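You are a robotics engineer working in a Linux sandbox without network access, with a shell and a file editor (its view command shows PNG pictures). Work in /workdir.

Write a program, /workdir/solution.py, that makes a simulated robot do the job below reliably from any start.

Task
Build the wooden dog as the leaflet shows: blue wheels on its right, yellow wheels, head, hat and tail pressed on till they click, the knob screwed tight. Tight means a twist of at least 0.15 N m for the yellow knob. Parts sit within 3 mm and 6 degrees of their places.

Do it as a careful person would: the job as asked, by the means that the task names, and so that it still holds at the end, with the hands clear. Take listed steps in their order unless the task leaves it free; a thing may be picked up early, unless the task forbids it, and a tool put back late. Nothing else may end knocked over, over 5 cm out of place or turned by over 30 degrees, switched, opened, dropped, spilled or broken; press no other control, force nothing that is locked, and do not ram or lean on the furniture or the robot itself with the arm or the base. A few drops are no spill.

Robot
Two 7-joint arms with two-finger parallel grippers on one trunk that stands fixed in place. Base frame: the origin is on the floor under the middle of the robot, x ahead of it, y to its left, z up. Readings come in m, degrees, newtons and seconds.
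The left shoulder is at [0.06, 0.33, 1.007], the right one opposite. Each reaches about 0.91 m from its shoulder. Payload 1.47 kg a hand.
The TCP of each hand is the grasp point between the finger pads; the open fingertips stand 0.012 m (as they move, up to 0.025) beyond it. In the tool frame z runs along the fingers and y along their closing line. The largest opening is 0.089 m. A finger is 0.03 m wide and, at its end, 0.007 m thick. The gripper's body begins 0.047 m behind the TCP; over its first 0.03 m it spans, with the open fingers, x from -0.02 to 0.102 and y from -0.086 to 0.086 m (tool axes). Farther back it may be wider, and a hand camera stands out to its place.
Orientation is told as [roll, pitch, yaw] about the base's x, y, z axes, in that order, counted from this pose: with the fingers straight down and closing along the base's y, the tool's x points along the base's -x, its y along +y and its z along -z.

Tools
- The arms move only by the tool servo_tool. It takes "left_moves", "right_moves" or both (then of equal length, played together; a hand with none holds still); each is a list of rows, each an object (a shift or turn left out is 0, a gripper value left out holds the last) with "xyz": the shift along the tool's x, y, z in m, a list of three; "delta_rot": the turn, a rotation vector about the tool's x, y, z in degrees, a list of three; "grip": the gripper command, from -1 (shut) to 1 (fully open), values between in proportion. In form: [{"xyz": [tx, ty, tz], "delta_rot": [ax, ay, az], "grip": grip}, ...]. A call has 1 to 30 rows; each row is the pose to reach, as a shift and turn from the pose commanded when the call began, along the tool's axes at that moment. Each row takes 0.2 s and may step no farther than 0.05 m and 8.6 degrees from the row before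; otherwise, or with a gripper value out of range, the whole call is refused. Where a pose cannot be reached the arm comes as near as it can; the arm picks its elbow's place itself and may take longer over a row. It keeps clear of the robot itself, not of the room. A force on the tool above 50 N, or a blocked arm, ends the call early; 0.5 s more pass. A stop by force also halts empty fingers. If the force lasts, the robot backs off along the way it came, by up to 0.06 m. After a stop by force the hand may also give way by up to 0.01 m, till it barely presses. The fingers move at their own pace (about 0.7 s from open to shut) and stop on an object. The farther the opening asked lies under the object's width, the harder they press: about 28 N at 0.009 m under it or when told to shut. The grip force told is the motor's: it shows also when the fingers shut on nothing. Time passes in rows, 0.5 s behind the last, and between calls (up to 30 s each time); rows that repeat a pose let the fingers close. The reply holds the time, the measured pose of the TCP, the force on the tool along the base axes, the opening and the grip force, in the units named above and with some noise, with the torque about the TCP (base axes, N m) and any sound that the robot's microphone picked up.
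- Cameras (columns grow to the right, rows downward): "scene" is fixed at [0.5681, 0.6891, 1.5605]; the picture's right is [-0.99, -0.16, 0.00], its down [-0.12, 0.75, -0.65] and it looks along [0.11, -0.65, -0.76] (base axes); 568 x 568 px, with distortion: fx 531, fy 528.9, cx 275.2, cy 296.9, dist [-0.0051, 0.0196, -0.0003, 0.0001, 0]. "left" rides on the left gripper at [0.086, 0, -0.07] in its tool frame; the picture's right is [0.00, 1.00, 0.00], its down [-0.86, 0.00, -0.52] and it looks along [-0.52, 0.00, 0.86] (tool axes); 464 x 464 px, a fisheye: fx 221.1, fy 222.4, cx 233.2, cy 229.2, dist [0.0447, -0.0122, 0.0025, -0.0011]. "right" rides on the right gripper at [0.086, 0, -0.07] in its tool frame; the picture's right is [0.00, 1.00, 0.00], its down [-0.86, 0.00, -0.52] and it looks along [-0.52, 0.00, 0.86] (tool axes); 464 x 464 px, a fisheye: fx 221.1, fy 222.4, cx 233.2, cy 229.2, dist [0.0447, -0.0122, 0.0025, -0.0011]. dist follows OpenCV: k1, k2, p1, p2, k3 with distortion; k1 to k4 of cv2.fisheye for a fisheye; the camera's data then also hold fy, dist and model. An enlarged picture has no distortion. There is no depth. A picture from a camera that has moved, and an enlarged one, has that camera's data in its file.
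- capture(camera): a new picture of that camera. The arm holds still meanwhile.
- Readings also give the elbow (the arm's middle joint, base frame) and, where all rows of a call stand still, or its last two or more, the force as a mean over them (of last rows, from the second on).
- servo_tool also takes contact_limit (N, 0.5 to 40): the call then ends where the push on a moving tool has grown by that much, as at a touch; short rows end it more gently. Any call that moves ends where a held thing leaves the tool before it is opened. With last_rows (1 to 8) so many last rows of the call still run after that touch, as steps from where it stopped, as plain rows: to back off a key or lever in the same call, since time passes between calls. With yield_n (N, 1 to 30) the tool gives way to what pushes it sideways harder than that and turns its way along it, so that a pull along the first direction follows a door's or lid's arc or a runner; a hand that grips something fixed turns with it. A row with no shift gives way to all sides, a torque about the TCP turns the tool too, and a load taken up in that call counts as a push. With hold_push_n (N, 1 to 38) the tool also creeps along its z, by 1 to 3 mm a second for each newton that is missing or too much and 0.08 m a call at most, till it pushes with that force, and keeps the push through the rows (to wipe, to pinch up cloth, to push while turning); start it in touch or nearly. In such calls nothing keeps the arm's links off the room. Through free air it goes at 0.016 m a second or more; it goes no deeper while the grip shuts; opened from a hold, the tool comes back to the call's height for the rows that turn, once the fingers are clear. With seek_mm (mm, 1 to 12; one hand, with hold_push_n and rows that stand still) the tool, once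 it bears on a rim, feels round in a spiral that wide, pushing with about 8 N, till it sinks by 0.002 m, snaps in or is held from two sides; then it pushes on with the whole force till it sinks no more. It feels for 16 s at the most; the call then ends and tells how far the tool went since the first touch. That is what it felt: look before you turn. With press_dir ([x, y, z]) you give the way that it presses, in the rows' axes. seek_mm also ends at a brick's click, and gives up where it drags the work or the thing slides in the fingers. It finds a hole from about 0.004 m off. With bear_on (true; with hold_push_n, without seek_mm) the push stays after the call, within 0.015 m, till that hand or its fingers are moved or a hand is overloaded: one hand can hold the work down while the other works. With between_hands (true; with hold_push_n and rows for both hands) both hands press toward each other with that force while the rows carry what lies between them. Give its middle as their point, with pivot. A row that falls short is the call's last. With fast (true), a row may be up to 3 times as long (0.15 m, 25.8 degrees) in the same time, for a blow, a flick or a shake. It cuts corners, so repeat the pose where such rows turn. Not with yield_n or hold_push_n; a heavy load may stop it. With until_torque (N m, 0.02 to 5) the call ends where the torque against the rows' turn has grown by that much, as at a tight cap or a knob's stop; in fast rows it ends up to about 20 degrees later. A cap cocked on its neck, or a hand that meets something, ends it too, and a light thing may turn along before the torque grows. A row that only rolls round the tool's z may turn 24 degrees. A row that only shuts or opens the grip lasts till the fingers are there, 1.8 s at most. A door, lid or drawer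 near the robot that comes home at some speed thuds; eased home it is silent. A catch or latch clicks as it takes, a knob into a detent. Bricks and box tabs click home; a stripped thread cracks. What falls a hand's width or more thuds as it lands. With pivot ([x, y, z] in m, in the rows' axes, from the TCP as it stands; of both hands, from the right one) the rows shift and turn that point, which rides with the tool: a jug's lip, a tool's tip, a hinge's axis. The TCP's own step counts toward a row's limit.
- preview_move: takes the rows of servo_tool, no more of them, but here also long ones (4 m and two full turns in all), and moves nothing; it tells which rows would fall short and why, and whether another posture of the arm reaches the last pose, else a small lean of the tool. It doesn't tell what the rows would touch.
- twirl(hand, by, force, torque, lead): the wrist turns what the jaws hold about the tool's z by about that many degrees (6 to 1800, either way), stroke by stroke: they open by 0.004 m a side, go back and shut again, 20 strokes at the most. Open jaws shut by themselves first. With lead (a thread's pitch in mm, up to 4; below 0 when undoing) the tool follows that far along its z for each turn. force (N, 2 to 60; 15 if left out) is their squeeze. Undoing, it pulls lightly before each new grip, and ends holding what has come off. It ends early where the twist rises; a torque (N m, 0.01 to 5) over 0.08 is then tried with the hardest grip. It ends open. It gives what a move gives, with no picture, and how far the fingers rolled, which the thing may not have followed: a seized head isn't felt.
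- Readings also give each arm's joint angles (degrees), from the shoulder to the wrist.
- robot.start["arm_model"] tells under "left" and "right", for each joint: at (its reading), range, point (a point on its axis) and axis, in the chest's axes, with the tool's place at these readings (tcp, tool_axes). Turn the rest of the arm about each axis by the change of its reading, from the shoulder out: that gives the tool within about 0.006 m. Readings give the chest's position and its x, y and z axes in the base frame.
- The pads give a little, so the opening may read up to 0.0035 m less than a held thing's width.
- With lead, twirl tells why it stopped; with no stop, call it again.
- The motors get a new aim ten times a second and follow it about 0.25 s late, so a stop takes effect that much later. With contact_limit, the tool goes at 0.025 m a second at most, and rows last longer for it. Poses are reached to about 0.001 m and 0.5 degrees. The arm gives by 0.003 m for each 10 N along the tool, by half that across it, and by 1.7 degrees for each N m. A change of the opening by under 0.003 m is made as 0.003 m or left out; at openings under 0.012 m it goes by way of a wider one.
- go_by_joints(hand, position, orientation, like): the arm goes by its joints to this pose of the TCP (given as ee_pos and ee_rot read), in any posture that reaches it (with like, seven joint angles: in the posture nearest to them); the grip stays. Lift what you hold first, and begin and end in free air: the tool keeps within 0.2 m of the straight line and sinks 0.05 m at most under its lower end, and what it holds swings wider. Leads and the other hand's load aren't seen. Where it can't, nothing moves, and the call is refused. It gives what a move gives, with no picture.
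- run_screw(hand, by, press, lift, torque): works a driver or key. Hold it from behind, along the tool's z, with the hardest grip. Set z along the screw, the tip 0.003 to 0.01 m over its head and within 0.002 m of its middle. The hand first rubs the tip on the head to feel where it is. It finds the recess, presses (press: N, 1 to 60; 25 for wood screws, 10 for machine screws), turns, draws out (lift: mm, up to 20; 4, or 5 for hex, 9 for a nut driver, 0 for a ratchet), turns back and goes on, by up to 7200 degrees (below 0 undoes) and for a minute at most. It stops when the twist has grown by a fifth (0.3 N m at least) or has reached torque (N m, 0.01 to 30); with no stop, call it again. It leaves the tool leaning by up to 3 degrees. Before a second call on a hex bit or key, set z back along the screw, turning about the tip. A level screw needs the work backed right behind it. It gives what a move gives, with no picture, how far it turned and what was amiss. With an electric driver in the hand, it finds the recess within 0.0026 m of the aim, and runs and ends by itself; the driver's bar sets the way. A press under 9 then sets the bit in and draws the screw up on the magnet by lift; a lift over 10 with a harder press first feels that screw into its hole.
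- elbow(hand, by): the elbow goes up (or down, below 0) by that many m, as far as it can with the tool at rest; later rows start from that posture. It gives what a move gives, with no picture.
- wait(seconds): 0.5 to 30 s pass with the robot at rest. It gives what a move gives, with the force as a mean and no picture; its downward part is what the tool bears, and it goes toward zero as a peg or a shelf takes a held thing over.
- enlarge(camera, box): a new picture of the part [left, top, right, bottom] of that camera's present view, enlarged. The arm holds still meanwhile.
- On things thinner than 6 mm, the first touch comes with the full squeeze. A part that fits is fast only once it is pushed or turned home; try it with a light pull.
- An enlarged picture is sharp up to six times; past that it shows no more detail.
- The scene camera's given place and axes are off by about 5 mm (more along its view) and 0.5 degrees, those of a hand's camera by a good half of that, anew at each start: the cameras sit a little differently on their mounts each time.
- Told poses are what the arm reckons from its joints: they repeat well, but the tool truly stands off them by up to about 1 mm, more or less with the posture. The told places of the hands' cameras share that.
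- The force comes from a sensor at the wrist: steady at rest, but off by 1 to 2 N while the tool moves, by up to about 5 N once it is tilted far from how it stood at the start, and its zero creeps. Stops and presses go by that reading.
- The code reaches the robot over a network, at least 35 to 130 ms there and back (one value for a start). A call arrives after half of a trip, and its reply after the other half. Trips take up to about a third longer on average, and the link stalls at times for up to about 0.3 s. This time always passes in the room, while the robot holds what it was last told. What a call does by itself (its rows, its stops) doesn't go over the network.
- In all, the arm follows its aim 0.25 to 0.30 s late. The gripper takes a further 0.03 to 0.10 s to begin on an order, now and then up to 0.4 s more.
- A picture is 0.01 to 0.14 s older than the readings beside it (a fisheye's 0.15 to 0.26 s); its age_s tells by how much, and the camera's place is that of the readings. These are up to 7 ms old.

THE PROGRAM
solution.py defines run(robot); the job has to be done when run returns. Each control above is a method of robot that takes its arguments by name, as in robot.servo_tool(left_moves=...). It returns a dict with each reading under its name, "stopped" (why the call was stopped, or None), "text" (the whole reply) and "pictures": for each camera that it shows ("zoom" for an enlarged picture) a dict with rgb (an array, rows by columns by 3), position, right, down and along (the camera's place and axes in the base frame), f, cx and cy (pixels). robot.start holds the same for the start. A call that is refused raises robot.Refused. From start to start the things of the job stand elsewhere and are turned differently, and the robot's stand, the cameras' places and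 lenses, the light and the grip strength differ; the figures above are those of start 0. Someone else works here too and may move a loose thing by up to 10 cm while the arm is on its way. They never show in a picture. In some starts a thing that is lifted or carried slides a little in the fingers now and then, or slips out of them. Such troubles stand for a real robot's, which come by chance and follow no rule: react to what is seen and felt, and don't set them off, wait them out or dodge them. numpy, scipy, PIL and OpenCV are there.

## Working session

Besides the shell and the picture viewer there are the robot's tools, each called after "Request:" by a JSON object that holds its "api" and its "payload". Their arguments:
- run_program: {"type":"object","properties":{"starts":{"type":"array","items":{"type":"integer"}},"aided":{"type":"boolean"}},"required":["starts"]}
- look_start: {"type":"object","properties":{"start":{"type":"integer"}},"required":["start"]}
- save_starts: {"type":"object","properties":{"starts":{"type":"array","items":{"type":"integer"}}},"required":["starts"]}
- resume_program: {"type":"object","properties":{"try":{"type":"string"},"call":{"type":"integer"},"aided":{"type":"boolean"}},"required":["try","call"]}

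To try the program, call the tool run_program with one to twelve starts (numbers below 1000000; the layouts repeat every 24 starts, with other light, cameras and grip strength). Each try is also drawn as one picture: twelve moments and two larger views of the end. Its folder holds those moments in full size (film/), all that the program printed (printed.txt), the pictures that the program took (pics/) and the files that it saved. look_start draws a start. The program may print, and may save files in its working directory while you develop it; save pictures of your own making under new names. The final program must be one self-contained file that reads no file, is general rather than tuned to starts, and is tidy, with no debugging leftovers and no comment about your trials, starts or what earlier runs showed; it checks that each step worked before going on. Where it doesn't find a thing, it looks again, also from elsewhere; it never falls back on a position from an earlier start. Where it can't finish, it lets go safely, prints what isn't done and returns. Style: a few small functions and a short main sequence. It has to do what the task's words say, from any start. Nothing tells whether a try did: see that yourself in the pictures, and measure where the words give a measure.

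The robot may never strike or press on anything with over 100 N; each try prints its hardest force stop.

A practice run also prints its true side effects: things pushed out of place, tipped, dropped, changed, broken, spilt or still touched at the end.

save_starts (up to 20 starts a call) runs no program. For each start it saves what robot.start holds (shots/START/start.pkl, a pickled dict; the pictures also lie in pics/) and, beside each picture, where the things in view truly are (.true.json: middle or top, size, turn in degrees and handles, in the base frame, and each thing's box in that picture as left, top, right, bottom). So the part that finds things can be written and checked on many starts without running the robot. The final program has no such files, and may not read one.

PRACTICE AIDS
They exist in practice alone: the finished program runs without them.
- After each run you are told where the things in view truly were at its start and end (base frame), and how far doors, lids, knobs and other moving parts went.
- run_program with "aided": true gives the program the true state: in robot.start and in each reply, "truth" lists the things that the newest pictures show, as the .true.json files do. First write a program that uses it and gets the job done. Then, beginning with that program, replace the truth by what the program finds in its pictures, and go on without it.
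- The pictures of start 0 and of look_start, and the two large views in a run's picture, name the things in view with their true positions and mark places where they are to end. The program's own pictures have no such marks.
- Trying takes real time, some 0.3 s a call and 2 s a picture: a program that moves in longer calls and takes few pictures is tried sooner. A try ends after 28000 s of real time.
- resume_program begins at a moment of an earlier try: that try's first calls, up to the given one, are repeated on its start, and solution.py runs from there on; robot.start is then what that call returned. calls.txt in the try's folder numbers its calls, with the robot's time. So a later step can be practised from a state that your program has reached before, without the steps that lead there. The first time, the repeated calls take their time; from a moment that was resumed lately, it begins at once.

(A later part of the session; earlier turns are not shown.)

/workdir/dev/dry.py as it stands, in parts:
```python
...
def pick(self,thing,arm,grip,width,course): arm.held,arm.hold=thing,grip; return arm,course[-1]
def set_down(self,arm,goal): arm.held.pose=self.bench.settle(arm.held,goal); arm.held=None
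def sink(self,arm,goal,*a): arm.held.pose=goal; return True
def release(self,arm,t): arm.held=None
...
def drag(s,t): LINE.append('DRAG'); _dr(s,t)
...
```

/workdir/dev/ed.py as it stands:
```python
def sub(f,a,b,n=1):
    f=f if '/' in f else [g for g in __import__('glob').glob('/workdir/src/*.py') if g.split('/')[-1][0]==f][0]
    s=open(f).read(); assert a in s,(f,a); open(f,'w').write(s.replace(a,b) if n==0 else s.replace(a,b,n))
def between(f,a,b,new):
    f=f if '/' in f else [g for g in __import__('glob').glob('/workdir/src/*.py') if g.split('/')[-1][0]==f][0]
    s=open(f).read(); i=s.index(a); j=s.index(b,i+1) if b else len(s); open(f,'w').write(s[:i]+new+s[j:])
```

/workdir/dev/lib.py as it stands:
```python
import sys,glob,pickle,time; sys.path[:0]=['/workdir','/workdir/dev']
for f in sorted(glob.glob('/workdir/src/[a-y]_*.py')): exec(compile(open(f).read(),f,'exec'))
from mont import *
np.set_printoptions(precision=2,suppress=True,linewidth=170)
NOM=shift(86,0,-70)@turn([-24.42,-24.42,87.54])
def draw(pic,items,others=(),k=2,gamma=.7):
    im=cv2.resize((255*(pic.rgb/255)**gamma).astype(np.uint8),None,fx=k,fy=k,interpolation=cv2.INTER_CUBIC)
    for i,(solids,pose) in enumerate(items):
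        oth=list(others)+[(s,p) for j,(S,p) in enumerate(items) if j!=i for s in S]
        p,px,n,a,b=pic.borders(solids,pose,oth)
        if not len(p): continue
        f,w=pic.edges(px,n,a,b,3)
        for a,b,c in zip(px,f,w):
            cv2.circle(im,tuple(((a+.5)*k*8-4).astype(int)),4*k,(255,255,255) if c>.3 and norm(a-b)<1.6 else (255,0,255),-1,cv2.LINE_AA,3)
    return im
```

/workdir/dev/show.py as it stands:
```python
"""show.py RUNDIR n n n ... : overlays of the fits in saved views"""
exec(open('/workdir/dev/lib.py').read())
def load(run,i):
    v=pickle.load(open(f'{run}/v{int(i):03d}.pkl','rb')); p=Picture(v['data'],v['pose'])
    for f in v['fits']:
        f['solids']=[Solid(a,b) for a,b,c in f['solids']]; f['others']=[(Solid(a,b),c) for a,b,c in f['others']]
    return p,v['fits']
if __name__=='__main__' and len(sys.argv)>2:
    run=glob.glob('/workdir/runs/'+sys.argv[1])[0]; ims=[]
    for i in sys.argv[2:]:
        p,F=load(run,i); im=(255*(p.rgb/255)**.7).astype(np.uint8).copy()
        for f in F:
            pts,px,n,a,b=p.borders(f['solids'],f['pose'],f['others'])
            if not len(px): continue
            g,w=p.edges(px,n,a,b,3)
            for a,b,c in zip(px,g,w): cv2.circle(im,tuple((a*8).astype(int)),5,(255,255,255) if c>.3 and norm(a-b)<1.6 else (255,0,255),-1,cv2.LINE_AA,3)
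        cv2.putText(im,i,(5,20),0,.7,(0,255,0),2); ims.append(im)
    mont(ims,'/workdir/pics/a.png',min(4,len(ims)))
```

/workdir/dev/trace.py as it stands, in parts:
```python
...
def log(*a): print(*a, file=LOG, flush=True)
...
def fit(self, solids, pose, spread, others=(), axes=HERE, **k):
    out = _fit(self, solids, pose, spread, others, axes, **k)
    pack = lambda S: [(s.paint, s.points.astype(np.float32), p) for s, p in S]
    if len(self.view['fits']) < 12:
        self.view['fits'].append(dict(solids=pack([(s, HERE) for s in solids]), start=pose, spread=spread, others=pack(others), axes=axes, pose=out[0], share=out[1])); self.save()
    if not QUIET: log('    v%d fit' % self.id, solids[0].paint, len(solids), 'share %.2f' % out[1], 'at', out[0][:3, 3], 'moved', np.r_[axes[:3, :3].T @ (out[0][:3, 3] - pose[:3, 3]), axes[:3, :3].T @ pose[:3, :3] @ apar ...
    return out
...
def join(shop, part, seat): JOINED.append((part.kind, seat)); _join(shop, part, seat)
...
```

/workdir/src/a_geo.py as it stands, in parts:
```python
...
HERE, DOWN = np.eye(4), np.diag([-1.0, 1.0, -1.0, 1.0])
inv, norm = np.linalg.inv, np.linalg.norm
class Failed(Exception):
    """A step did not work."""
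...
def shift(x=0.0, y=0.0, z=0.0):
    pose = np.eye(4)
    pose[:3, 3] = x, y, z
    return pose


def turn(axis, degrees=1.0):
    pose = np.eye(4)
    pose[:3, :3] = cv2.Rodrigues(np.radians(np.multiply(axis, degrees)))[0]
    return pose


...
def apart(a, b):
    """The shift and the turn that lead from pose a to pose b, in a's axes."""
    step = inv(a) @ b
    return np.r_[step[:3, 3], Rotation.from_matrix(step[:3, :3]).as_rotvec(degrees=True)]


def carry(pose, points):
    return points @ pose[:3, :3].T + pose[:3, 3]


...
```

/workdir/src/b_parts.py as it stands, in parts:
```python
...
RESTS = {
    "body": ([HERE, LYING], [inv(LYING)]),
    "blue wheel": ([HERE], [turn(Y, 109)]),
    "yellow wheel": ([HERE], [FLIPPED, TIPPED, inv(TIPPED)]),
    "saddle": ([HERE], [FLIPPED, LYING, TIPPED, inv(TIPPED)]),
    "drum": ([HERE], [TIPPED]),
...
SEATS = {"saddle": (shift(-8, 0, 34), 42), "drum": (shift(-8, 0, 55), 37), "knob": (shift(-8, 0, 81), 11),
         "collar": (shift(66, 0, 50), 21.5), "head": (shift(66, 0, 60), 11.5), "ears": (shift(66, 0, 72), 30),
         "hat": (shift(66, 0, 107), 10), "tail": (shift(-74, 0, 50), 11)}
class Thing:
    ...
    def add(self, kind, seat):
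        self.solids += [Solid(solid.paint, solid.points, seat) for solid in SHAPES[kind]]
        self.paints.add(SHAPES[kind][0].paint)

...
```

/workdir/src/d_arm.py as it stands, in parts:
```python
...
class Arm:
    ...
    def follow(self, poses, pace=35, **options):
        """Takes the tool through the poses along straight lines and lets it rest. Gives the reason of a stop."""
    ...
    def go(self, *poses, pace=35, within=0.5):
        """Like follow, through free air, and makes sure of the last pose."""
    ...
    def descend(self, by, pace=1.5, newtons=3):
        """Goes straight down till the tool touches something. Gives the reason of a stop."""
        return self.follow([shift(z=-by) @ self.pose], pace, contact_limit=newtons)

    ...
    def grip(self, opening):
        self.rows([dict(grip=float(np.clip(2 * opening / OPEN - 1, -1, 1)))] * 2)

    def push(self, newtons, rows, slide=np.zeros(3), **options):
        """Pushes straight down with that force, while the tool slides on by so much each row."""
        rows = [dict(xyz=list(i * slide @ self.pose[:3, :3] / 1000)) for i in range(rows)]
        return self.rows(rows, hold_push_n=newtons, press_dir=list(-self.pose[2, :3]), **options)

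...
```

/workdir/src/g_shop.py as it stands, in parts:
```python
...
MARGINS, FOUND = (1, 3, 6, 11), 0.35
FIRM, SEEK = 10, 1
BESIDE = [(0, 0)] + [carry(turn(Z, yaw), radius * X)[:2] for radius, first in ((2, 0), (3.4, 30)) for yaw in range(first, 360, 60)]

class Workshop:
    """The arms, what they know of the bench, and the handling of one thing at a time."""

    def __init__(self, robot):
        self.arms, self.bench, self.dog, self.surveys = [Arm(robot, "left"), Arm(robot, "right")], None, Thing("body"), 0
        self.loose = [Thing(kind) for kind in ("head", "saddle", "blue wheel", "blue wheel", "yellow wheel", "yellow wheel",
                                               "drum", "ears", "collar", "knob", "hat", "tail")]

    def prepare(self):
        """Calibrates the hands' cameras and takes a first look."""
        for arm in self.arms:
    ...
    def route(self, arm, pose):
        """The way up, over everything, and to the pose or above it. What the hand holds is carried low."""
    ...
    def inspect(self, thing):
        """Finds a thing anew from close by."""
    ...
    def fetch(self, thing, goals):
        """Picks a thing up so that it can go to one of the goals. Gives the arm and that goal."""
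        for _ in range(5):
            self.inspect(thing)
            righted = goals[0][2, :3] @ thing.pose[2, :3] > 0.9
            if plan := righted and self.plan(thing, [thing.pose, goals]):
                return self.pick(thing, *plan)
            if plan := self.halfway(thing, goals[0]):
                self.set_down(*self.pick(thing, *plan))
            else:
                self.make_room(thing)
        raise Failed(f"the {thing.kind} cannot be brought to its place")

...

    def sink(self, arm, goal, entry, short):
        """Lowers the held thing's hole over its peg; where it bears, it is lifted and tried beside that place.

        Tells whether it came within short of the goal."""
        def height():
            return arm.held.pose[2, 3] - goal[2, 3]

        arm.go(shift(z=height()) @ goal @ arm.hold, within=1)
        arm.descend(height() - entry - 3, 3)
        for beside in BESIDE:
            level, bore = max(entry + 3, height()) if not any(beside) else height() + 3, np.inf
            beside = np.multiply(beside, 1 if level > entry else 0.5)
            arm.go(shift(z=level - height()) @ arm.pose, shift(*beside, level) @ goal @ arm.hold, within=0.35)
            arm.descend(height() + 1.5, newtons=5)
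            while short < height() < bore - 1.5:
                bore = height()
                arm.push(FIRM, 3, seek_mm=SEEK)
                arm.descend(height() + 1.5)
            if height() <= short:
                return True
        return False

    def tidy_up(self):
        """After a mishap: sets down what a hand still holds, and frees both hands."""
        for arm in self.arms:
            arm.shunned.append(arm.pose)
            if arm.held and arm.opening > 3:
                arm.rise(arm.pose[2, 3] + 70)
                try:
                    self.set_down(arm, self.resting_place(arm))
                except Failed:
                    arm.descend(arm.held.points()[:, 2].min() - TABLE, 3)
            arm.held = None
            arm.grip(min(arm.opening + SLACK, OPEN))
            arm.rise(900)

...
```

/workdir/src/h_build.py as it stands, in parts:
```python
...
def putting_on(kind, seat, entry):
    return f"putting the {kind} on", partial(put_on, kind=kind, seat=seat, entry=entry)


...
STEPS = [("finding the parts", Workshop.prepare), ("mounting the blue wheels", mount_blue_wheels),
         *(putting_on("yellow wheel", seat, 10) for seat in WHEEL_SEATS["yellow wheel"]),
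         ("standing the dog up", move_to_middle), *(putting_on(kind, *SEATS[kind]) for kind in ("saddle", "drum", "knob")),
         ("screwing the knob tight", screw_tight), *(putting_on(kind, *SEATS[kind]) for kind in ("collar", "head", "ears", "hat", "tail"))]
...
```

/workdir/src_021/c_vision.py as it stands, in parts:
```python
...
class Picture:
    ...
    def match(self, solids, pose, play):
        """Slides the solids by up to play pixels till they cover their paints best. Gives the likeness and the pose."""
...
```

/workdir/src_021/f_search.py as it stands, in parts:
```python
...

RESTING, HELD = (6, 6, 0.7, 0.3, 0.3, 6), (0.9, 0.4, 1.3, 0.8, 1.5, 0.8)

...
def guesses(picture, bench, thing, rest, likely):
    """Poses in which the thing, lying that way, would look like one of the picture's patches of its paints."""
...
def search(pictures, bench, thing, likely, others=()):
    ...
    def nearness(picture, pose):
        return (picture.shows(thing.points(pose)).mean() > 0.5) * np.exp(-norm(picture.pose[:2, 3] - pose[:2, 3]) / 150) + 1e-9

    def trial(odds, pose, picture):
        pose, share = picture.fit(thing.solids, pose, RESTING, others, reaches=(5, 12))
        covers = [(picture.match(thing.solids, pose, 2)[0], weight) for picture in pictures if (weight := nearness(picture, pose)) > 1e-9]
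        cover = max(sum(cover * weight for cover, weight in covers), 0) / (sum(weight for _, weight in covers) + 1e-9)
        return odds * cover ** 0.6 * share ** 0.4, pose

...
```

View /workdir/pics/a.png

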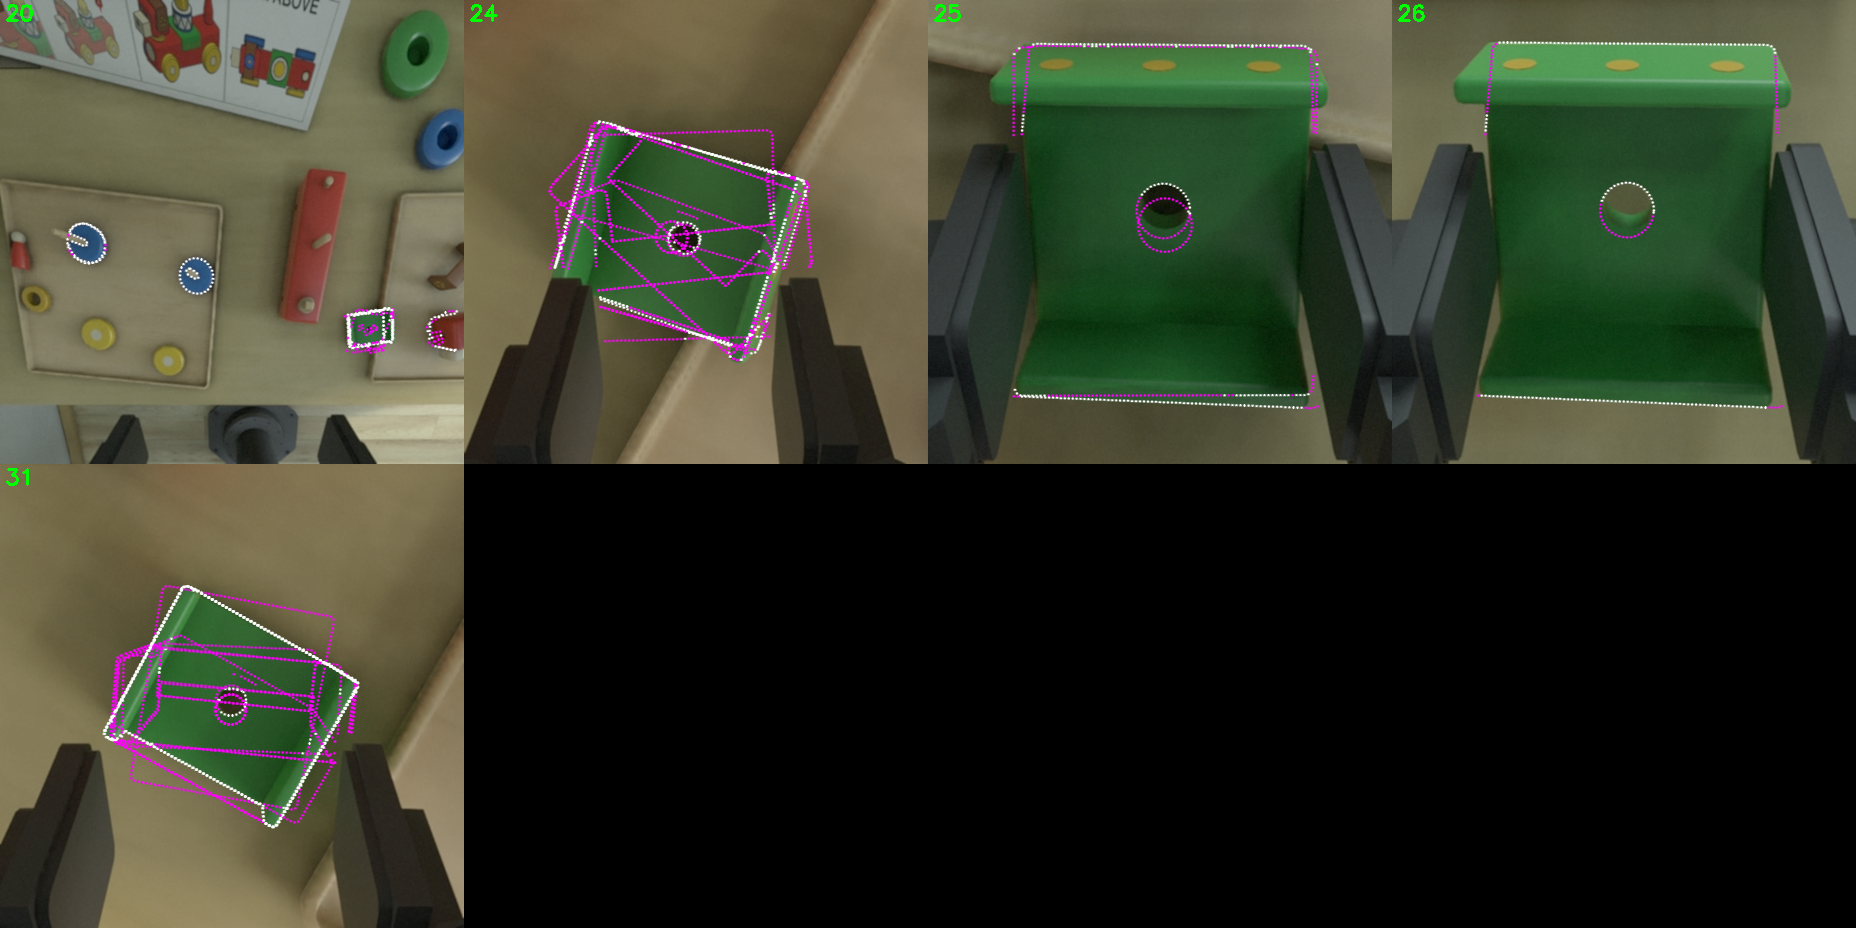

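```bash
cd /workdir; cat > dev/lean.py <<'E'
"""lean.py RUNS : how loose fits score against flat ones in the saved close views"""
exec(open('/workdir/dev/show.py').read().split("if __name__")[0])
import re
LEANING=(6,6,4,10,10,6)
for run in sorted(sum([glob.glob('/workdir/runs/'+a) for a in sys.argv[1:]],[])):
    L=re.findall(r'v(\d+) search (.*?) (\d\.\d\d) \[(.*?)\] up \[(.*?)\]',open(run+'/log.txt').read())
    ids=[l[0] for l in L]
    for v,kind,score,at,up in L:
        if ids.count(v)>1 or float(score)>=0.82 or float(score)<0.2: continue
        p,F=load(run,v); best={}
        for f in F:
            s=max(p.match(f['solids'],f['pose'],2)[0],0)**.6*f['share']**.4; key=tuple(f['pose'][2,:3].round(0)+0.0)
            if s>best.get(key,(0,))[0]: best[key]=(s,f)
        out=[]
        for key,(s,f) in sorted(best.items(),key=lambda b:-b[1][0])[:3]:
            pose,share=p.fit(f['solids'],f['pose'],LEANING,f['others'],reaches=(5,12)); s2=max(p.match(f['solids'],pose,2)[0],0)**.6*share**.4
            d=apart(f['pose'],pose); out.append('%s %.2f>%.2f (%.0fmm %.0fdeg)'%(np.array(key,int),s,s2,norm(d[:3]),np.degrees(np.arccos(min(1,pose[2,:3]@f['pose'][2,:3])))))
        print(run[-11:],v,kind,score,' | '.join(out),flush=True)
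E
(timeout 400 python dev/lean.py '021_start4*' > /tmp/l1.txt 2>&1 &); timeout 400 python dev/lean.py '025_*' '021_start2*' > /tmp/l2.txt 2>&1; sleep 20; cat /tmp/l2.txt /tmp/l1.txt | cut -c1-170
```

```text
021_start24 49 body 0.75 [0 1 0] 0.75>0.74 (0mm 0deg) | [0 0 1] 0.17>0.18 (3mm 5deg) | [ 0 -1  0] 0.16>0.16 (4mm 2deg)
021_start24 50 body 0.77 [0 0 1] 0.77>0.78 (1mm 0deg) | [ 0 -1  0] 0.24>0.28 (7mm 3deg) | [0 1 0] 0.21>0.23 (2mm 3deg)
021_start24 58 saddle 0.68 [ 0  0 -1] 0.75>0.84 (7mm 12deg) | [0 0 1] 0.68>0.74 (4mm 20deg) | [0 1 0] 0.65>0.69 (4mm 3deg)
021_start24 63 saddle 0.77 [ 0  0 -1] 0.91>0.91 (0mm 1deg) | [0 0 1] 0.70>0.71 (2mm 5deg) | [0 1 0] 0.58>0.59 (6mm 3deg)
021_start27 23 body 0.79 [0 0 1] 0.79>0.79 (0mm 0deg) | [0 1 0] 0.72>0.72 (2mm 1deg) | [ 0 -1  0] 0.71>0.72 (2mm 1deg)
021_start27 41 body 0.73 [0 1 0] 0.73>0.73 (1mm 0deg) | [0 0 1] 0.21>0.21 (2mm 1deg) | [ 0 -1  0] 0.13>0.14 (8mm 6deg)
021_start27 42 body 0.37 [0 0 1] 0.37>0.40 (5mm 2deg) | [ 0 -1  0] 0.26>0.26 (4mm 6deg) | [0 1 0] 0.22>0.21 (3mm 6deg)
021_start27 43 body 0.79 [0 0 1] 0.79>0.79 (0mm 0deg) | [ 0 -1  0] 0.22>0.28 (11mm 0deg) | [0 1 0] 0.21>0.23 (5mm 3deg)
021_start27 44 body 0.77 [0 0 1] 0.77>0.78 (1mm 0deg) | [0 1 0] 0.32>0.34 (5mm 2deg) | [ 0 -1  0] 0.28>0.34 (11mm 3deg)
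021_start27 61 body 0.74 [0 0 1] 0.74>0.74 (0mm 0deg) | [0 1 0] 0.05>0.07 (7mm 8deg)
021_start27 81 hat 0.79 [0 0 1] 0.79>0.86 (2mm 4deg) | [-1  0  0] 0.39>0.49 (1mm 12deg)
021_start27 86 tail 0.65 [0 0 1] 0.65>0.65 (1mm 0deg)
/025_start0 11 hat 0.75 [-1  0  0] 0.75>0.81 (2mm 7deg) | [0 0 1] 0.37>0.39 (3mm 3deg)
/025_start0 13 hat 0.81 [-1  0  0] 0.81>0.83 (2mm 3deg) | [0 0 1] 0.35>0.44 (4mm 13deg)
/025_start0 15 hat 0.81 [0 0 1] 0.81>0.85 (1mm 3deg) | [-1  0  0] 0.51>0.58 (2mm 19deg)
/025_start0 24 saddle 0.74 [0 0 1] 0.74>0.73 (1mm 2deg) | [ 0  0 -1] 0.73>0.87 (8mm 9deg) | [0 1 0] 0.69>0.72 (5mm 9deg)
/025_start0 31 saddle 0.77 [ 0  0 -1] 0.90>0.90 (0mm 0deg) | [0 0 1] 0.75>0.75 (0mm 1deg) | [0 1 0] 0.58>0.59 (1mm 1deg)
/025_start0 33 saddle 0.71 [-1  0  0] 0.71>0.71 (0mm 0deg) | [1 0 0] 0.71>0.71 (0mm 0deg) | [0 1 0] 0.31>0.34 (5mm 11deg)
/025_start1 6 knob 0.81 [0 0 1] 0.81>0.80 (2mm 1deg) | [-1  0  0] 0.61>0.69 (8mm 18deg)
/025_start1 11 knob 0.80 [0 0 1] 0.80>0.80 (3mm 0deg) | [-1  0  0] 0.61>0.71 (5mm 19deg)
/025_start1 20 ears 0.55 [1 0 0] 0.55>0.61 (1mm 3deg) | [-1  0  0] 0.54>0.61 (1mm 3deg) | [ 0  0 -1] 0.32>0.37 (6mm 6deg)
/025_start1 22 ears 0.81 [0 0 1] 0.81>0.82 (1mm 1deg) | [ 0  0 -1] 0.65>0.66 (1mm 3deg) | [-1  0  0] 0.52>0.60 (1mm 10deg)
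/025_start1 38 tail 0.64 [0 0 1] 0.64>0.64 (0mm 0deg)
025_start13 6 tail 0.70 [0 0 1] 0.70>0.70 (0mm 0deg)
025_start17 6 tail 0.65 [0 0 1] 0.65>0.65 (1mm 0deg)
025_start17 11 tail 0.81 [-1  0  0] 0.81>0.82 (1mm 15deg) | [0 0 1] 0.17>0.22 (4mm 7deg)
025_start17 13 tail 0.65 [0 0 1] 0.65>0.65 (0mm 0deg)
025_start17 16 tail 0.61 [0 0 1] 0.61>0.62 (0mm 0deg)
025_start17 17 head 0.38 [ 0 -1  0] 0.60>0.62 (0mm 2deg) | [0 0 1] 0.40>0.59 (6mm 7deg) | [0 1 0] 0.38>0.62 (3mm 2deg)
025_start17 18 head 0.61 [0 1 0] 0.61>0.61 (1mm 3deg) | [ 0 -1  0] 0.56>0.61 (1mm 3deg) | [0 0 1] 0.42>0.42 (3mm 3deg)
025_start17 29 tail 0.61 [0 0 1] 0.61>0.61 (1mm 0deg)
025_start17 38 tail 0.81 [0 0 1] 0.81>0.81 (0mm 0deg) | [-1  0  0] 0.21>0.20 (2mm 0deg)
025_start17 41 tail 0.66 [0 0 1] 0.66>0.66 (0mm 0deg)
/025_start2 6 drum 0.77 [0 0 1] 0.77>0.77 (0mm 1deg) | [-1  0  0] 0.28>0.28 (1mm 6deg)
/025_start2 20 collar 0.50 [0 0 1] 0.50>0.60 (4mm 21deg) | [-1  0  0] 0.36>0.38 (6mm 19deg)
/025_start3 6 tail 0.68 [0 0 1] 0.68>0.68 (0mm 0deg)
/025_start4 15 knob 0.79 [0 0 1] 0.79>0.79 (2mm 1deg) | [-1  0  0] 0.60>0.68 (3mm 20deg)
/025_start4 20 knob 0.76 [-1  0  0] 0.89>0.89 (1mm 1deg) | [0 0 1] 0.64>0.69 (1mm 6deg)
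/025_start4 24 knob 0.79 [0 0 1] 0.79>0.78 (2mm 0deg) | [-1  0  0] 0.62>0.72 (6mm 20deg)
/025_start4 27 knob 0.79 [0 0 1] 0.79>0.79 (2mm 1deg) | [-1  0  0] 0.63>0.73 (5mm 21deg)
/025_start4 33 saddle 0.68 [-1  0  0] 0.68>0.68 (1mm 0deg) | [1 0 0] 0.68>0.68 (1mm 0deg) | [0 1 0] 0.39>0.43 (6mm 6deg)
/025_start5 20 head 0.64 [0 1 0] 0.64>0.83 (5mm 13deg) | [0 0 1] 0.55>0.58 (4mm 6deg) | [ 0 -1  0] 0.43>0.51 (3mm 11deg)
/025_start5 31 ears 0.56 [ 0  0 -1] 0.66>0.65 (1mm 2deg) | [0 0 1] 0.49>0.50 (3mm 6deg) | [-1  0  0] 0.35>0.41 (3mm 3deg)
/025_start5 33 ears 0.71 [-1  0  0] 0.71>0.71 (1mm 1deg) | [1 0 0] 0.71>0.71 (0mm 1deg) | [ 0  0 -1] 0.40>0.51 (8mm 12deg)
/025_start5 38 ears 0.79 [0 0 1] 0.79>0.80 (1mm 1deg) | [ 0  0 -1] 0.65>0.65 (1mm 1deg) | [1 0 0] 0.52>0.57 (1mm 10deg)
/025_start6 6 tail 0.66 [0 0 1] 0.66>0.66 (0mm 0deg)
/025_start7 11 tail 0.69 [0 0 1] 0.69>0.69 (0mm 0deg)
/025_start7 14 tail 0.67 [0 0 1] 0.67>0.67 (0mm 0deg)
/025_start7 15 hat 0.81 [0 0 1] 0.81>0.88 (2mm 4deg) | [-1  0  0] 0.41>0.50 (0mm 11deg)
/025_start7 20 hat 0.61 [-1  0  0] 0.72>0.81 (1mm 7deg) | [0 0 1] 0.31>0.40 (3mm 7deg)
/025_start7 22 hat 0.81 [0 0 1] 0.81>0.89 (2mm 4deg) | [-1  0  0] 0.43>0.49 (2mm 11deg)
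/025_start8 11 ears 0.65 [ 0  0 -1] 0.65>0.66 (1mm 0deg) | [0 0 1] 0.48>0.50 (3mm 5deg) | [1 0 0] 0.31>0.37 (8mm 4deg)
/025_start8 13 ears 0.64 [-1  0  0] 0.64>0.64 (1mm 0deg) | [1 0 0] 0.64>0.64 (1mm 0deg) | [0 1 0] 0.33>0.34 (3mm 7deg)
/025_start8 18 ears 0.79 [0 0 1] 0.79>0.80 (1mm 2deg) | [ 0  0 -1] 0.65>0.65 (1mm 2deg) | [-1  0  0] 0.53>0.59 (1mm 10deg)
/025_start8 28 knob 0.79 [0 0 1] 0.79>0.79 (3mm 1deg) | [-1  0  0] 0.60>0.67 (2mm 23deg)
/025_start8 33 knob 0.75 [-1  0  0] 0.88>0.89 (2mm 2deg) | [0 0 1] 0.61>0.70 (1mm 9deg)
/025_start8 37 knob 0.80 [0 0 1] 0.80>0.80 (2mm 0deg) | [-1  0  0] 0.59>0.70 (6mm 22deg)
/025_start9 24 drum 0.68 [0 0 1] 0.68>0.68 (1mm 1deg) | [-1  0  0] 0.29>0.24 (2mm 6deg)
/025_start9 29 drum 0.69 [0 0 1] 0.69>0.70 (2mm 5deg) | [-1  0  0] 0.33>0.28 (2mm 8deg)
021_start40 31 body 0.75 [0 0 1] 0.75>0.74 (1mm 1deg) | [ 0 -1  0] 0.30>0.30 (5mm 4deg) | [0 1 0] 0.21>0.22 (2mm 6deg)
021_start40 32 body 0.72 [0 0 1] 0.72>0.76 (0mm 0deg) | [ 0 -1  0] 0.30>0.32 (6mm 5deg) | [0 1 0] 0.23>0.24 (5mm 1deg)
021_start40 39 drum 0.75 [0 0 1] 0.75>0.77 (1mm 1deg) | [-1  0  0] 0.33>0.23 (3mm 9deg)
021_start40 49 body 0.76 [0 0 1] 0.76>0.76 (0mm 0deg) | [0 1 0] 0.01>0.00 (4mm 11deg)
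021_start40 58 head 0.80 [ 0 -1  0] 0.80>0.81 (1mm 1deg) | [0 1 0] 0.74>0.74 (1mm 2deg) | [0 0 1] 0.57>0.57 (3mm 3deg)
021_start40 76 hat 0.80 [0 0 1] 0.80>0.86 (2mm 3deg) | [-1  0  0] 0.40>0.44 (2mm 10deg)
021_start40 86 tail 0.61 [0 0 1] 0.61>0.61 (0mm 0deg)
021_start41 10 body 0.80 [0 0 1] 0.80>0.80 (0mm 0deg) | [0 1 0] 0.76>0.76 (3mm 0deg) | [ 0 -1  0] 0.76>0.76 (3mm 0deg)
021_start41 31 body 0.72 [0 0 1] 0.72>0.73 (1mm 1deg) | [ 0 -1  0] 0.31>0.31 (4mm 4deg) | [0 1 0] 0.24>0.26 (3mm 3deg)
021_start41 32 body 0.73 [0 0 1] 0.73>0.74 (0mm 0deg) | [ 0 -1  0] 0.32>0.34 (5mm 4deg) | [0 1 0] 0.25>0.27 (6mm 5deg)
021_start41 39 drum 0.71 [0 0 1] 0.71>0.73 (1mm 2deg) | [-1  0  0] 0.32>0.32 (2mm 2deg)
021_start41 44 drum 0.67 [0 0 1] 0.67>0.69 (1mm 1deg) | [-1  0  0] 0.26>0.25 (1mm 4deg)
021_start41 49 knob 0.81 [0 0 1] 0.81>0.81 (2mm 1deg) | [-1  0  0] 0.62>0.66 (1mm 8deg)
021_start41 54 body 0.75 [0 0 1] 0.75>0.75 (0mm 0deg) | [0 1 0] 0.04>0.05 (5mm 1deg)
021_start41 63 head 0.81 [ 0 -1  0] 0.81>0.81 (1mm 1deg) | [0 1 0] 0.78>0.78 (0mm 1deg) | [0 0 1] 0.62>0.63 (3mm 3deg)
021_start41 83 hat 0.80 [0 0 1] 0.80>0.87 (2mm 3deg) | [-1  0  0] 0.39>0.49 (1mm 14deg)
021_start41 88 tail 0.64 [0 0 1] 0.64>0.64 (0mm 0deg)
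021_start41 101 tail 0.30 [-1  0  0] 0.30>0.35 (6mm 17deg)
021_start41 106 tail 0.29 [-1  0  0] 0.29>0.35 (6mm 19deg)
021_start41 107 tail 0.31 [-1  0  0] 0.31>0.36 (7mm 18deg)
021_start41 112 tail 0.30 [-1  0  0] 0.30>0.38 (8mm 25deg)
021_start41 113 tail 0.30 [-1  0  0] 0.30>0.35 (6mm 16deg)
021_start42 31 body 0.74 [0 0 1] 0.74>0.74 (1mm 1deg) | [ 0 -1  0] 0.30>0.30 (6mm 3deg) | [0 1 0] 0.22>0.26 (6mm 2deg)
021_start42 32 body 0.75 [0 0 1] 0.75>0.75 (0mm 0deg) | [ 0 -1  0] 0.31>0.33 (5mm 4deg) | [0 1 0] 0.23>0.26 (4mm 2deg)
021_start42 39 drum 0.72 [0 0 1] 0.72>0.72 (1mm 2deg) | [-1  0  0] 0.33>0.26 (1mm 6deg)
021_start42 44 knob 0.81 [0 0 1] 0.81>0.81 (2mm 1deg) | [-1  0  0] 0.62>0.66 (4mm 10deg)
021_start42 49 body 0.76 [0 0 1] 0.76>0.76 (0mm 0deg) | [0 1 0] 0.02>0.03 (3mm 0deg)
021_start42 66 ears 0.67 [0 0 1] 0.67>0.68 (2mm 1deg) | [ 0  0 -1] 0.55>0.56 (1mm 5deg) | [0 1 0] 0.45>0.47 (7mm 9deg)
021_start42 71 hat 0.80 [0 0 1] 0.80>0.87 (2mm 3deg) | [-1  0  0] 0.42>0.45 (2mm 10deg)
021_start42 79 tail 0.68 [0 0 1] 0.68>0.69 (0mm 0deg)
021_start43 45 body 0.75 [0 0 1] 0.75>0.76 (1mm 0deg) | [ 0 -1  0] 0.23>0.24 (5mm 4deg) | [0 1 0] 0.22>0.24 (6mm 3deg)
021_start43 46 body 0.77 [0 0 1] 0.77>0.77 (0mm 0deg) | [ 0 -1  0] 0.26>0.30 (8mm 4deg) | [0 1 0] 0.25>0.28 (5mm 1deg)
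021_start43 63 body 0.74 [0 0 1] 0.74>0.72 (1mm 0deg) | [0 1 0] 0.08>0.08 (3mm 3deg)
021_start43 80 ears 0.77 [0 0 1] 0.77>0.84 (2mm 5deg) | [ 0  0 -1] 0.63>0.65 (4mm 4deg) | [-1  0  0] 0.51>0.52 (1mm 8deg)
021_start43 85 hat 0.81 [0 0 1] 0.81>0.87 (3mm 3deg) | [-1  0  0] 0.41>0.51 (3mm 17deg)
021_start43 105 tail 0.75 [-1  0  0] 0.75>0.75 (1mm 2deg)
021_start44 36 body 0.74 [0 0 1] 0.74>0.75 (0mm 0deg) | [ 0 -1  0] 0.26>0.28 (7mm 3deg) | [0 1 0] 0.24>0.27 (4mm 3deg)
021_start44 37 body 0.78 [0 0 1] 0.78>0.78 (1mm 1deg) | [ 0 -1  0] 0.26>0.24 (5mm 4deg) | [0 1 0] 0.25>0.27 (6mm 1deg)
021_start44 49 knob 0.80 [0 0 1] 0.80>0.81 (3mm 1deg) | [-1  0  0] 0.65>0.68 (5mm 18deg)
021_start44 54 body 0.75 [0 0 1] 0.75>0.76 (0mm 0deg) | [ 0 -1  0] 0.05>0.07 (5mm 6deg) | [0 1 0] 0.05>0.05 (4mm 7deg)
021_start44 75 hat 0.77 [0 0 1] 0.77>0.82 (2mm 5deg) | [-1  0  0] 0.41>0.46 (1mm 12deg)
021_start44 85 tail 0.80 [0 0 1] 0.80>0.80 (0mm 0deg)
021_start45 12 body 0.81 [0 0 1] 0.81>0.81 (1mm 0deg) | [ 0 -1  0] 0.68>0.76 (6mm 1deg) | [0 1 0] 0.68>0.76 (6mm 1deg)
021_start45 31 body 0.74 [0 0 1] 0.74>0.75 (1mm 1deg) | [ 0 -1  0] 0.29>0.29 (8mm 4deg) | [0 1 0] 0.24>0.26 (3mm 5deg)
021_start45 32 body 0.78 [0 0 1] 0.78>0.79 (1mm 1deg) | [ 0 -1  0] 0.28>0.26 (6mm 2deg) | [0 1 0] 0.17>0.18 (3mm 11deg)
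021_start45 39 drum 0.66 [0 0 1] 0.66>0.69 (1mm 2deg) | [-1  0  0] 0.32>0.22 (3mm 13deg)
021_start45 49 body 0.79 [0 0 1] 0.79>0.79 (0mm 0deg)
021_start45 58 head 0.81 [ 0 -1  0] 0.81>0.81 (1mm 0deg) | [0 1 0] 0.79>0.80 (1mm 0deg) | [0 0 1] 0.58>0.58 (2mm 1deg)
021_start45 66 ears 0.69 [0 0 1] 0.69>0.70 (1mm 1deg) | [ 0  0 -1] 0.53>0.54 (3mm 5deg) | [0 1 0] 0.41>0.45 (15mm 22deg)
021_start45 71 hat 0.75 [0 0 1] 0.75>0.84 (3mm 3deg) | [-1  0  0] 0.46>0.54 (7mm 34deg)
021_start45 76 tail 0.80 [-1  0  0] 0.80>0.81 (2mm 3deg) | [0 0 1] 0.11>0.21 (5mm 7deg)
021_start45 78 tail 0.64 [0 0 1] 0.64>0.64 (1mm 0deg)
021_start46 12 body 0.79 [0 0 1] 0.79>0.79 (0mm 0deg) | [0 1 0] 0.67>0.77 (8mm 4deg) | [ 0 -1  0] 0.67>0.77 (8mm 4deg)
021_start46 31 body 0.73 [0 0 1] 0.73>0.74 (1mm 1deg) | [ 0 -1  0] 0.29>0.30 (4mm 2deg) | [0 1 0] 0.23>0.25 (4mm 2deg)
021_start46 32 body 0.75 [0 0 1] 0.75>0.75 (0mm 0deg) | [ 0 -1  0] 0.29>0.33 (6mm 4deg) | [0 1 0] 0.25>0.26 (6mm 5deg)
021_start46 39 drum 0.66 [0 0 1] 0.66>0.68 (1mm 3deg) | [-1  0  0] 0.30>0.27 (2mm 6deg)
021_start46 44 knob 0.79 [0 0 1] 0.79>0.79 (3mm 3deg) | [-1  0  0] 0.61>0.65 (5mm 16deg)
021_start46 49 body 0.75 [0 0 1] 0.75>0.75 (0mm 0deg) | [ 0 -1  0] 0.02>0.03 (2mm 4deg)
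021_start46 64 ears 0.70 [0 0 1] 0.70>0.81 (4mm 5deg) | [ 0  0 -1] 0.66>0.69 (5mm 9deg) | [0 1 0] 0.51>0.50 (5mm 9deg)
021_start46 69 hat 0.79 [0 0 1] 0.79>0.87 (2mm 4deg) | [-1  0  0] 0.39>0.49 (3mm 12deg)
021_start47 21 body 0.79 [0 0 1] 0.79>0.79 (0mm 0deg) | [0 1 0] 0.74>0.74 (5mm 3deg) | [ 0 -1  0] 0.74>0.74 (4mm 2deg)
021_start47 40 body 0.74 [0 0 1] 0.74>0.76 (1mm 1deg) | [ 0 -1  0] 0.24>0.25 (4mm 5deg) | [0 1 0] 0.22>0.24 (3mm 8deg)
021_start47 41 body 0.77 [0 0 1] 0.77>0.76 (0mm 0deg) | [ 0 -1  0] 0.31>0.32 (5mm 2deg) | [0 1 0] 0.24>0.28 (6mm 2deg)
021_start47 48 drum 0.72 [0 0 1] 0.72>0.75 (1mm 2deg) | [-1  0  0] 0.31>0.26 (3mm 12deg)
021_start47 58 body 0.71 [0 0 1] 0.71>0.71 (0mm 0deg) | [0 1 0] 0.04>0.05 (8mm 7deg) | [ 0 -1  0] 0.02>0.06 (5mm 14deg)
021_start47 67 head 0.78 [ 0 -1  0] 0.78>0.77 (1mm 3deg) | [0 1 0] 0.74>0.74 (0mm 1deg) | [0 0 1] 0.58>0.68 (8mm 11deg)
021_start47 77 ears 0.70 [0 0 1] 0.70>0.71 (1mm 1deg) | [ 0  0 -1] 0.55>0.60 (4mm 7deg) | [-1  0  0] 0.46>0.49 (2mm 9deg)
021_start47 82 hat 0.73 [0 0 1] 0.73>0.78 (2mm 5deg) | [-1  0  0] 0.35>0.42 (2mm 12deg)
021_start47 90 tail 0.79 [-1  0  0] 0.79>0.78 (0mm 5deg) | [0 0 1] 0.15>0.24 (5mm 8deg)
021_start47 92 tail 0.75 [0 0 1] 0.75>0.75 (0mm 0deg)
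021_start47 97 tail 0.74 [0 0 1] 0.74>0.74 (0mm 0deg)
021_start47 103 tail 0.74 [0 0 1] 0.74>0.74 (0mm 0deg)
021_start47 108 tail 0.28 [-1  0  0] 0.28>0.31 (1mm 1deg)
```

```bash
cd /workdir; cat > /tmp/e5.py <<'E'
import sys; sys.path.insert(0,'/workdir/dev')
from ed import *
between('g','    def sink(','    def tidy_up(','''    def sink(self, arm, goal, entry, short):
        """Lowers the held thing's hole over its peg. Tells whether it came within short of the goal.

        It taps on the peg's flat top till the hole's rim catches, as sliding there would cock it in the fingers."""
        def height():
            return arm.held.pose[2, 3] - goal[2, 3]

        arm.go(shift(z=height()) @ goal @ arm.hold, within=1)
        arm.descend(height() - entry - 3, 3)
        top = entry
        for tap in TAPS:
            level = max(top + 3, height())
            arm.go(shift(z=level - height()) @ arm.pose, shift(*tap, level) @ goal @ arm.hold, within=0.35)
            arm.descend(height() + 1.5, newtons=5)
            top = max(top, height())
            if height() < top - 0.5:
                break
        for newtons in (10, 12, 14):
            if short < height() < top - 0.5:
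                arm.push(newtons, 3, seek_mm=3)
                arm.descend(height() + 1.5)
        return height() < short

''')
between('g','FIRM, SEEK','\n\nclass Workshop','''TAPS = [carry(turn(Z, yaw), radius * X)[:2] for radius, step in ((0, 360), (1.8, 60), (0, 360), (3.4, 40)) for yaw in range(0, 360, step)]
''')
sub('g','''        for _ in range(5):
            self.inspect(thing)
            righted = goals[0][2, :3] @ thing.pose[2, :3] > 0.9
            if plan := righted and self.plan(thing, [thing.pose, goals]):
                return self.pick(thing, *plan)
''','''        for moves in range(6):
            self.inspect(thing)
            plan = goals[0][2, :3] @ thing.pose[2, :3] > 0.9 and self.plan(thing, [thing.pose, goals])
            if plan and (moves or (plan[3][-1] @ plan[1])[2, 2] < -0.65):
                return self.pick(thing, *plan)
''')
sub('g','''        """Picks a thing up so that it can go to one of the goals. Gives the arm and that goal."""''','''        """Picks a thing up so that it can go to one of the goals, moving it first if it lies awkwardly. Gives the arm and that goal."""''')
sub('f','RESTING, HELD = (6, 6, 0.7, 0.3, 0.3, 6), (0.9','RESTING, LEANING, HELD = (6, 6, 0.7, 0.3, 0.3, 6), (6, 6, 4, 10, 10, 6), (0.9')
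between('f','    def trial(odds',None,'''    def trial(odds, pose, picture, spread=RESTING):
        pose, share = picture.fit(thing.solids, pose, spread, others, reaches=(5, 12))
        covers = [(picture.match(thing.solids, pose, 2)[0], weight) for picture in pictures if (weight := nearness(picture, pose)) > 1e-9]
        cover = max(sum(cover * weight for cover, weight in covers), 0) / (sum(weight for _, weight in covers) + 1e-9)
        return odds * cover ** 0.6 * share ** 0.4, pose

    def best_of(trials):
        return max(trials, key=lambda result: result[0])

    def trials_for(rest, odds, count):
        found, tried, trials = [guess for picture in pictures for guess in guesses(picture, bench, thing, rest, likely)], [], []
        for _, pose, picture in sorted(found, key=lambda guess: -guess[0]):
            if len(tried) < count and all(np.abs(apart(pose, other)).max() > 30 for other in tried):
                tried.append(pose)
                trials.append(trial(odds, pose, picture))
        if trials and len(pictures) == 1:
            score, pose = trial(0.89, best_of(trials)[1], pictures[0], LEANING)
            trials += [(score, pose)] * int(pose[2, :3] @ rest[2, :3] < 0.99)
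        return trials

    results, (usual, fallen) = [(0.0, thing.pose)], RESTS[thing.kind]
    if thing.pose is not HERE:
        results.append(trial(1, thing.pose, max(pictures, key=lambda picture: nearness(picture, thing.pose))))
    for rest, odds, count in [(rest, 1, 3) for rest in usual] + [(rest, 0.89, 2) for rest in fallen]:
        results += trials_for(rest, odds, count)
    return best_of(results)[::-1]
''')
E
python /tmp/e5.py; sed -n '/^def search/,$p' src/f_search.py | head -12
```

```text
def search(pictures, bench, thing, likely, others=()):
    """The pose at a likely place that suits the pictures best, and how well it does, from 0 to 1."""
    def nearness(picture, pose):
        return (picture.shows(thing.points(pose)).mean() > 0.5) * np.exp(-norm(picture.pose[:2, 3] - pose[:2, 3]) / 150) + 1e-9

    def trial(odds, pose, picture, spread=RESTING):
        pose, share = picture.fit(thing.solids, pose, spread, others, reaches=(5, 12))
        covers = [(picture.match(thing.solids, pose, 2)[0], weight) for picture in pictures if (weight := nearness(picture, pose)) > 1e-9]
        cover = max(sum(cover * weight for cover, weight in covers), 0) / (sum(weight for _, weight in covers) + 1e-9)
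        return odds * cover ** 0.6 * share ** 0.4, pose

    def best_of(trials):
```

```bash
cd /workdir; cat > dev/x23.py <<'E'

# ---- fault injection
ODDS = dict(offset=0.5, drag=0.12, takeoff=0.1, slip=0.15)
RNG, DONE = None, set()
_sink, _fetch, _sits, _fly2, _run0 = Workshop.sink, Workshop.fetch, sits_on_peg, Workshop.fly, _run
def once(what, key):
    if (what, key) in DONE: return False
    DONE.add((what, key)); hit = RNG.random() < ODDS[what]
    if hit: log('INJECT', what, key)
    return hit
def sink(self, arm, goal, entry, short):
    if once('offset', (arm.held.kind, id(arm.held) % 997)): goal = shift(*carry(turn(Z, RNG.uniform(0, 360)), X * (1.2 if arm.held is self.dog else 2.3))) @ goal
    return _sink(self, arm, goal, entry, short)
def fetch(self, thing, goals):
    if thing is not self.dog and once('drag', thing.kind):
        self.inspect(thing); before = thing.pose; self.drag(thing); guess = thing.pose; self.inspect(thing); log('DRAGGED', thing.kind, thing.pose[:3, 3] - before[:3, 3], 'meant', guess[:3, 3] - before[:3, 3], 'up', before[2, :3], thing.pose[2, :3])
    out = _fetch(self, thing, goals)
    if thing is self.dog and once('slip', (len(thing.solids), round(thing.pose[2, 2]))):
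        arm, goal = out; arm.follow(self.route(arm, shift(z=25) @ goal @ arm.hold)[:RNG.integers(1, 5)]); log('SLIP at', thing.pose[:3, 3]); arm.held = None; arm.grip(arm.opening + 8); raise Failed('made to slip')
    return out
def sits_on_peg(shop, arm, part, seat, short):
    if part in shop.loose and not any(a.clicked for a in shop.arms) and once('takeoff', part.kind): raise Failed('made to doubt')
    return _sits(shop, arm, part, seat, short)
Workshop.sink, Workshop.fetch = sink, fetch
def _run(robot):
    global RNG
    RNG = np.random.default_rng(int(abs(robot.start['left_ee_pos'][0]) * 1e5 + abs(robot.start['right_ee_pos'][1]) * 1e4)); _run0(robot)
E
cat > dev/x24.py <<'E'

ODDS.update(offset=1, drag=1, takeoff=1, slip=0)
STEPS[:] = [STEPS[0], putting_on('tail', *SEATS['tail']), putting_on('saddle', *SEATS['saddle'])]
E
python dev/mk.py trace x23 x24
```

```text
(no output)
```

Request:
{"api": "run_program", "payload": {"starts": [6,10]}}

```text
start 6: the program ran to its end; ended at 476 s after 250 calls; force stops 0; side effects: none; picture: runs/026_start6/film.png
truly, at the start (base frame, m): wooden dog body middle [0.634, 0.095, 0.751], turned -160.0 degrees; blue wheel with axle middle [0.73, 0.237, 0.747], turned 13.0 degrees; blue wheel with axle middle [0.699, 0.345, 0.747], turned -89.0 degrees; gold dog collar middle [0.616, 0.613, 0.71], turned -55.0 degrees; pair of dog ears middle [0.517, -0.123, 0.725], turned 67.0 degrees; green saddle middle [0.49, -0.224, 0.718], turned -89.0 degrees; little drum middle [0.685, -0.407, 0.718], turned -84.0 degrees; yellow wheel middle [0.537, 0.268, 0.717], turned 176.0 degrees; yellow wheel middle [0.544, 0.328, 0.717], turned 47.0 degrees; wooden dog head middle [0.617, -0.088, 0.733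], turned 78.0 degrees; yellow knob middle [0.722, -0.251, 0.721], turned -47.0 degrees; wooden dog tail middle [0.697, 0.43, 0.734], turned -89.0 degrees; little blue hat middle [0.7, -0.19, 0.723], turned -90.0 degrees; tray of dog parts middle [0.64, -0.19, 0.712], turned -90.0 degrees; tray of wheels middle [0.639, 0.344, 0.712], turned -89.0 degrees
truly, at the end (base frame, m): wooden dog body middle [0.632, 0.096, 0.751], turned -161.0 degrees; blue wheel with axle middle [0.73, 0.237, 0.747], turned 13.0 degrees; blue wheel with axle middle [0.699, 0.345, 0.747], turned -89.0 degrees; gold dog collar middle [0.616, 0.613, 0.71], turned -55.0 degrees; pair of dog ears middle [0.508, -0.122, 0.725], turned 67.0 degrees; green saddle middle [0.625, 0.093, 0.749], turned -161.0 degrees; little drum middle [0.685, -0.407, 0.718], turned -84.0 degrees; yellow wheel middle [0.537, 0.268, 0.717], turned 176.0 degrees; yellow wheel middle [0.544, 0.328, 0.717], turned 47.0 degrees; wooden dog head middle [0.607, -0.089, 0.733], turned 77.0 degrees; yellow knob middle [0.709, -0.253, 0.721], turned -47.0 degrees; wooden dog tail middle [0.562, 0.072, 0.779], turned 124.0 degrees; little blue hat middle [0.688, -0.192, 0.723], turned -91.0 degrees; tray of wheels middle [0.639, 0.344, 0.712], turned -89.0 degrees; glockenspiel mallet middle [0.762, -0.47, 0.713], turned -90.0 degrees; tray of dog parts middle [0.627, -0.191, 0.712], turned -91.0 degrees
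truly, parts that move: left birch drawer slides from 0 (shut) to 304 (open) mm: 0 at the start, 0 to 0 on the way, 0 at the end; top grey drawer slides from 0 (shut) to 296 (open) mm: 0 at the start, 0 to 0 on the way, 0 at the end; middle birch drawer slides from 0 (shut) to 304 (open) mm: 0 at the start, 0 to 0 on the way, 0 at the end
Mishap: made to doubt

start 10: the program ran to its end; ended at 618 s after 307 calls; force stops 0; side effects: none; picture: runs/026_start10/film.png
truly, at the start (base frame, m): wooden dog body middle [0.634, 0.069, 0.751], turned -72.0 degrees; blue wheel with axle middle [0.739, 0.23, 0.747], turned 59.0 degrees; blue wheel with axle middle [0.717, 0.334, 0.747], turned -94.0 degrees; gold dog collar middle [0.476, 0.289, 0.71], turned -153.0 degrees; pair of dog ears middle [0.702, -0.078, 0.725], turned 4.0 degrees; green saddle middle [0.612, -0.485, 0.715], turned 75.0 degrees; little drum middle [0.623, -0.345, 0.723], turned -53.0 degrees; yellow wheel middle [0.556, 0.27, 0.717], turned 32.0 degrees; yellow wheel middle [0.57, 0.36, 0.717], turned 111.0 degrees; wooden dog head middle [0.61, -0.162, 0.733], turned 29.0 degrees; yellow knob middle [0.697, -0.431, 0.716], turned -169.0 degrees; wooden dog tail middle [0.691, 0.464, 0.719], turned 15.0 degrees; little blue hat middle [0.706, -0.268, 0.723], turned 173.0 degrees; tray of dog parts middle [0.64, -0.24, 0.712], turned -90.0 degrees; green hexagon block middle [0.858, -0.349, 0.724], turned -39.0 degrees; blue cylinder block middle [0.858, -0.243, 0.724], turned -73.0 degrees
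truly, at the end (base frame, m): wooden dog body middle [0.637, 0.069, 0.751], turned -72.0 degrees; blue wheel with axle middle [0.739, 0.23, 0.747], turned 59.0 degrees; blue wheel with axle middle [0.717, 0.334, 0.747], turned -94.0 degrees; gold dog collar middle [0.476, 0.289, 0.71], turned -153.0 degrees; pair of dog ears middle [0.702, -0.078, 0.725], turned 4.0 degrees; green saddle middle [0.639, 0.06, 0.749], turned -72.0 degrees; little drum middle [0.623, -0.345, 0.723], turned -53.0 degrees; yellow wheel middle [0.556, 0.269, 0.717], turned 32.0 degrees; yellow wheel middle [0.57, 0.36, 0.717], turned 111.0 degrees; wooden dog head middle [0.61, -0.162, 0.733], turned 29.0 degrees; yellow knob middle [0.697, -0.431, 0.716], turned -169.0 degrees; wooden dog tail middle [0.66, -0.002, 0.779], turned -141.0 degrees; little blue hat middle [0.706, -0.268, 0.723], turned 173.0 degrees; tray of wheels middle [0.657, 0.339, 0.712], turned -94.0 degrees; tray of dog parts middle [0.64, -0.24, 0.712], turned -90.0 degrees; glockenspiel mallet middle [0.762, -0.52, 0.713], turned -90.0 degrees
truly, parts that move: top grey drawer slides from 0 (shut) to 296 (open) mm: 0 at the start, 0 to 0 on the way, 0 at the end; left birch drawer slides from 0 (shut) to 304 (open) mm: 0 at the start, 0 to 0 on the way, 0 at the end; middle birch drawer slides from 0 (shut) to 304 (open) mm: 0 at the start, 0 to 0 on the way, 0 at the end
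Mishap: made to doubt
Mishap: made to doubt
```

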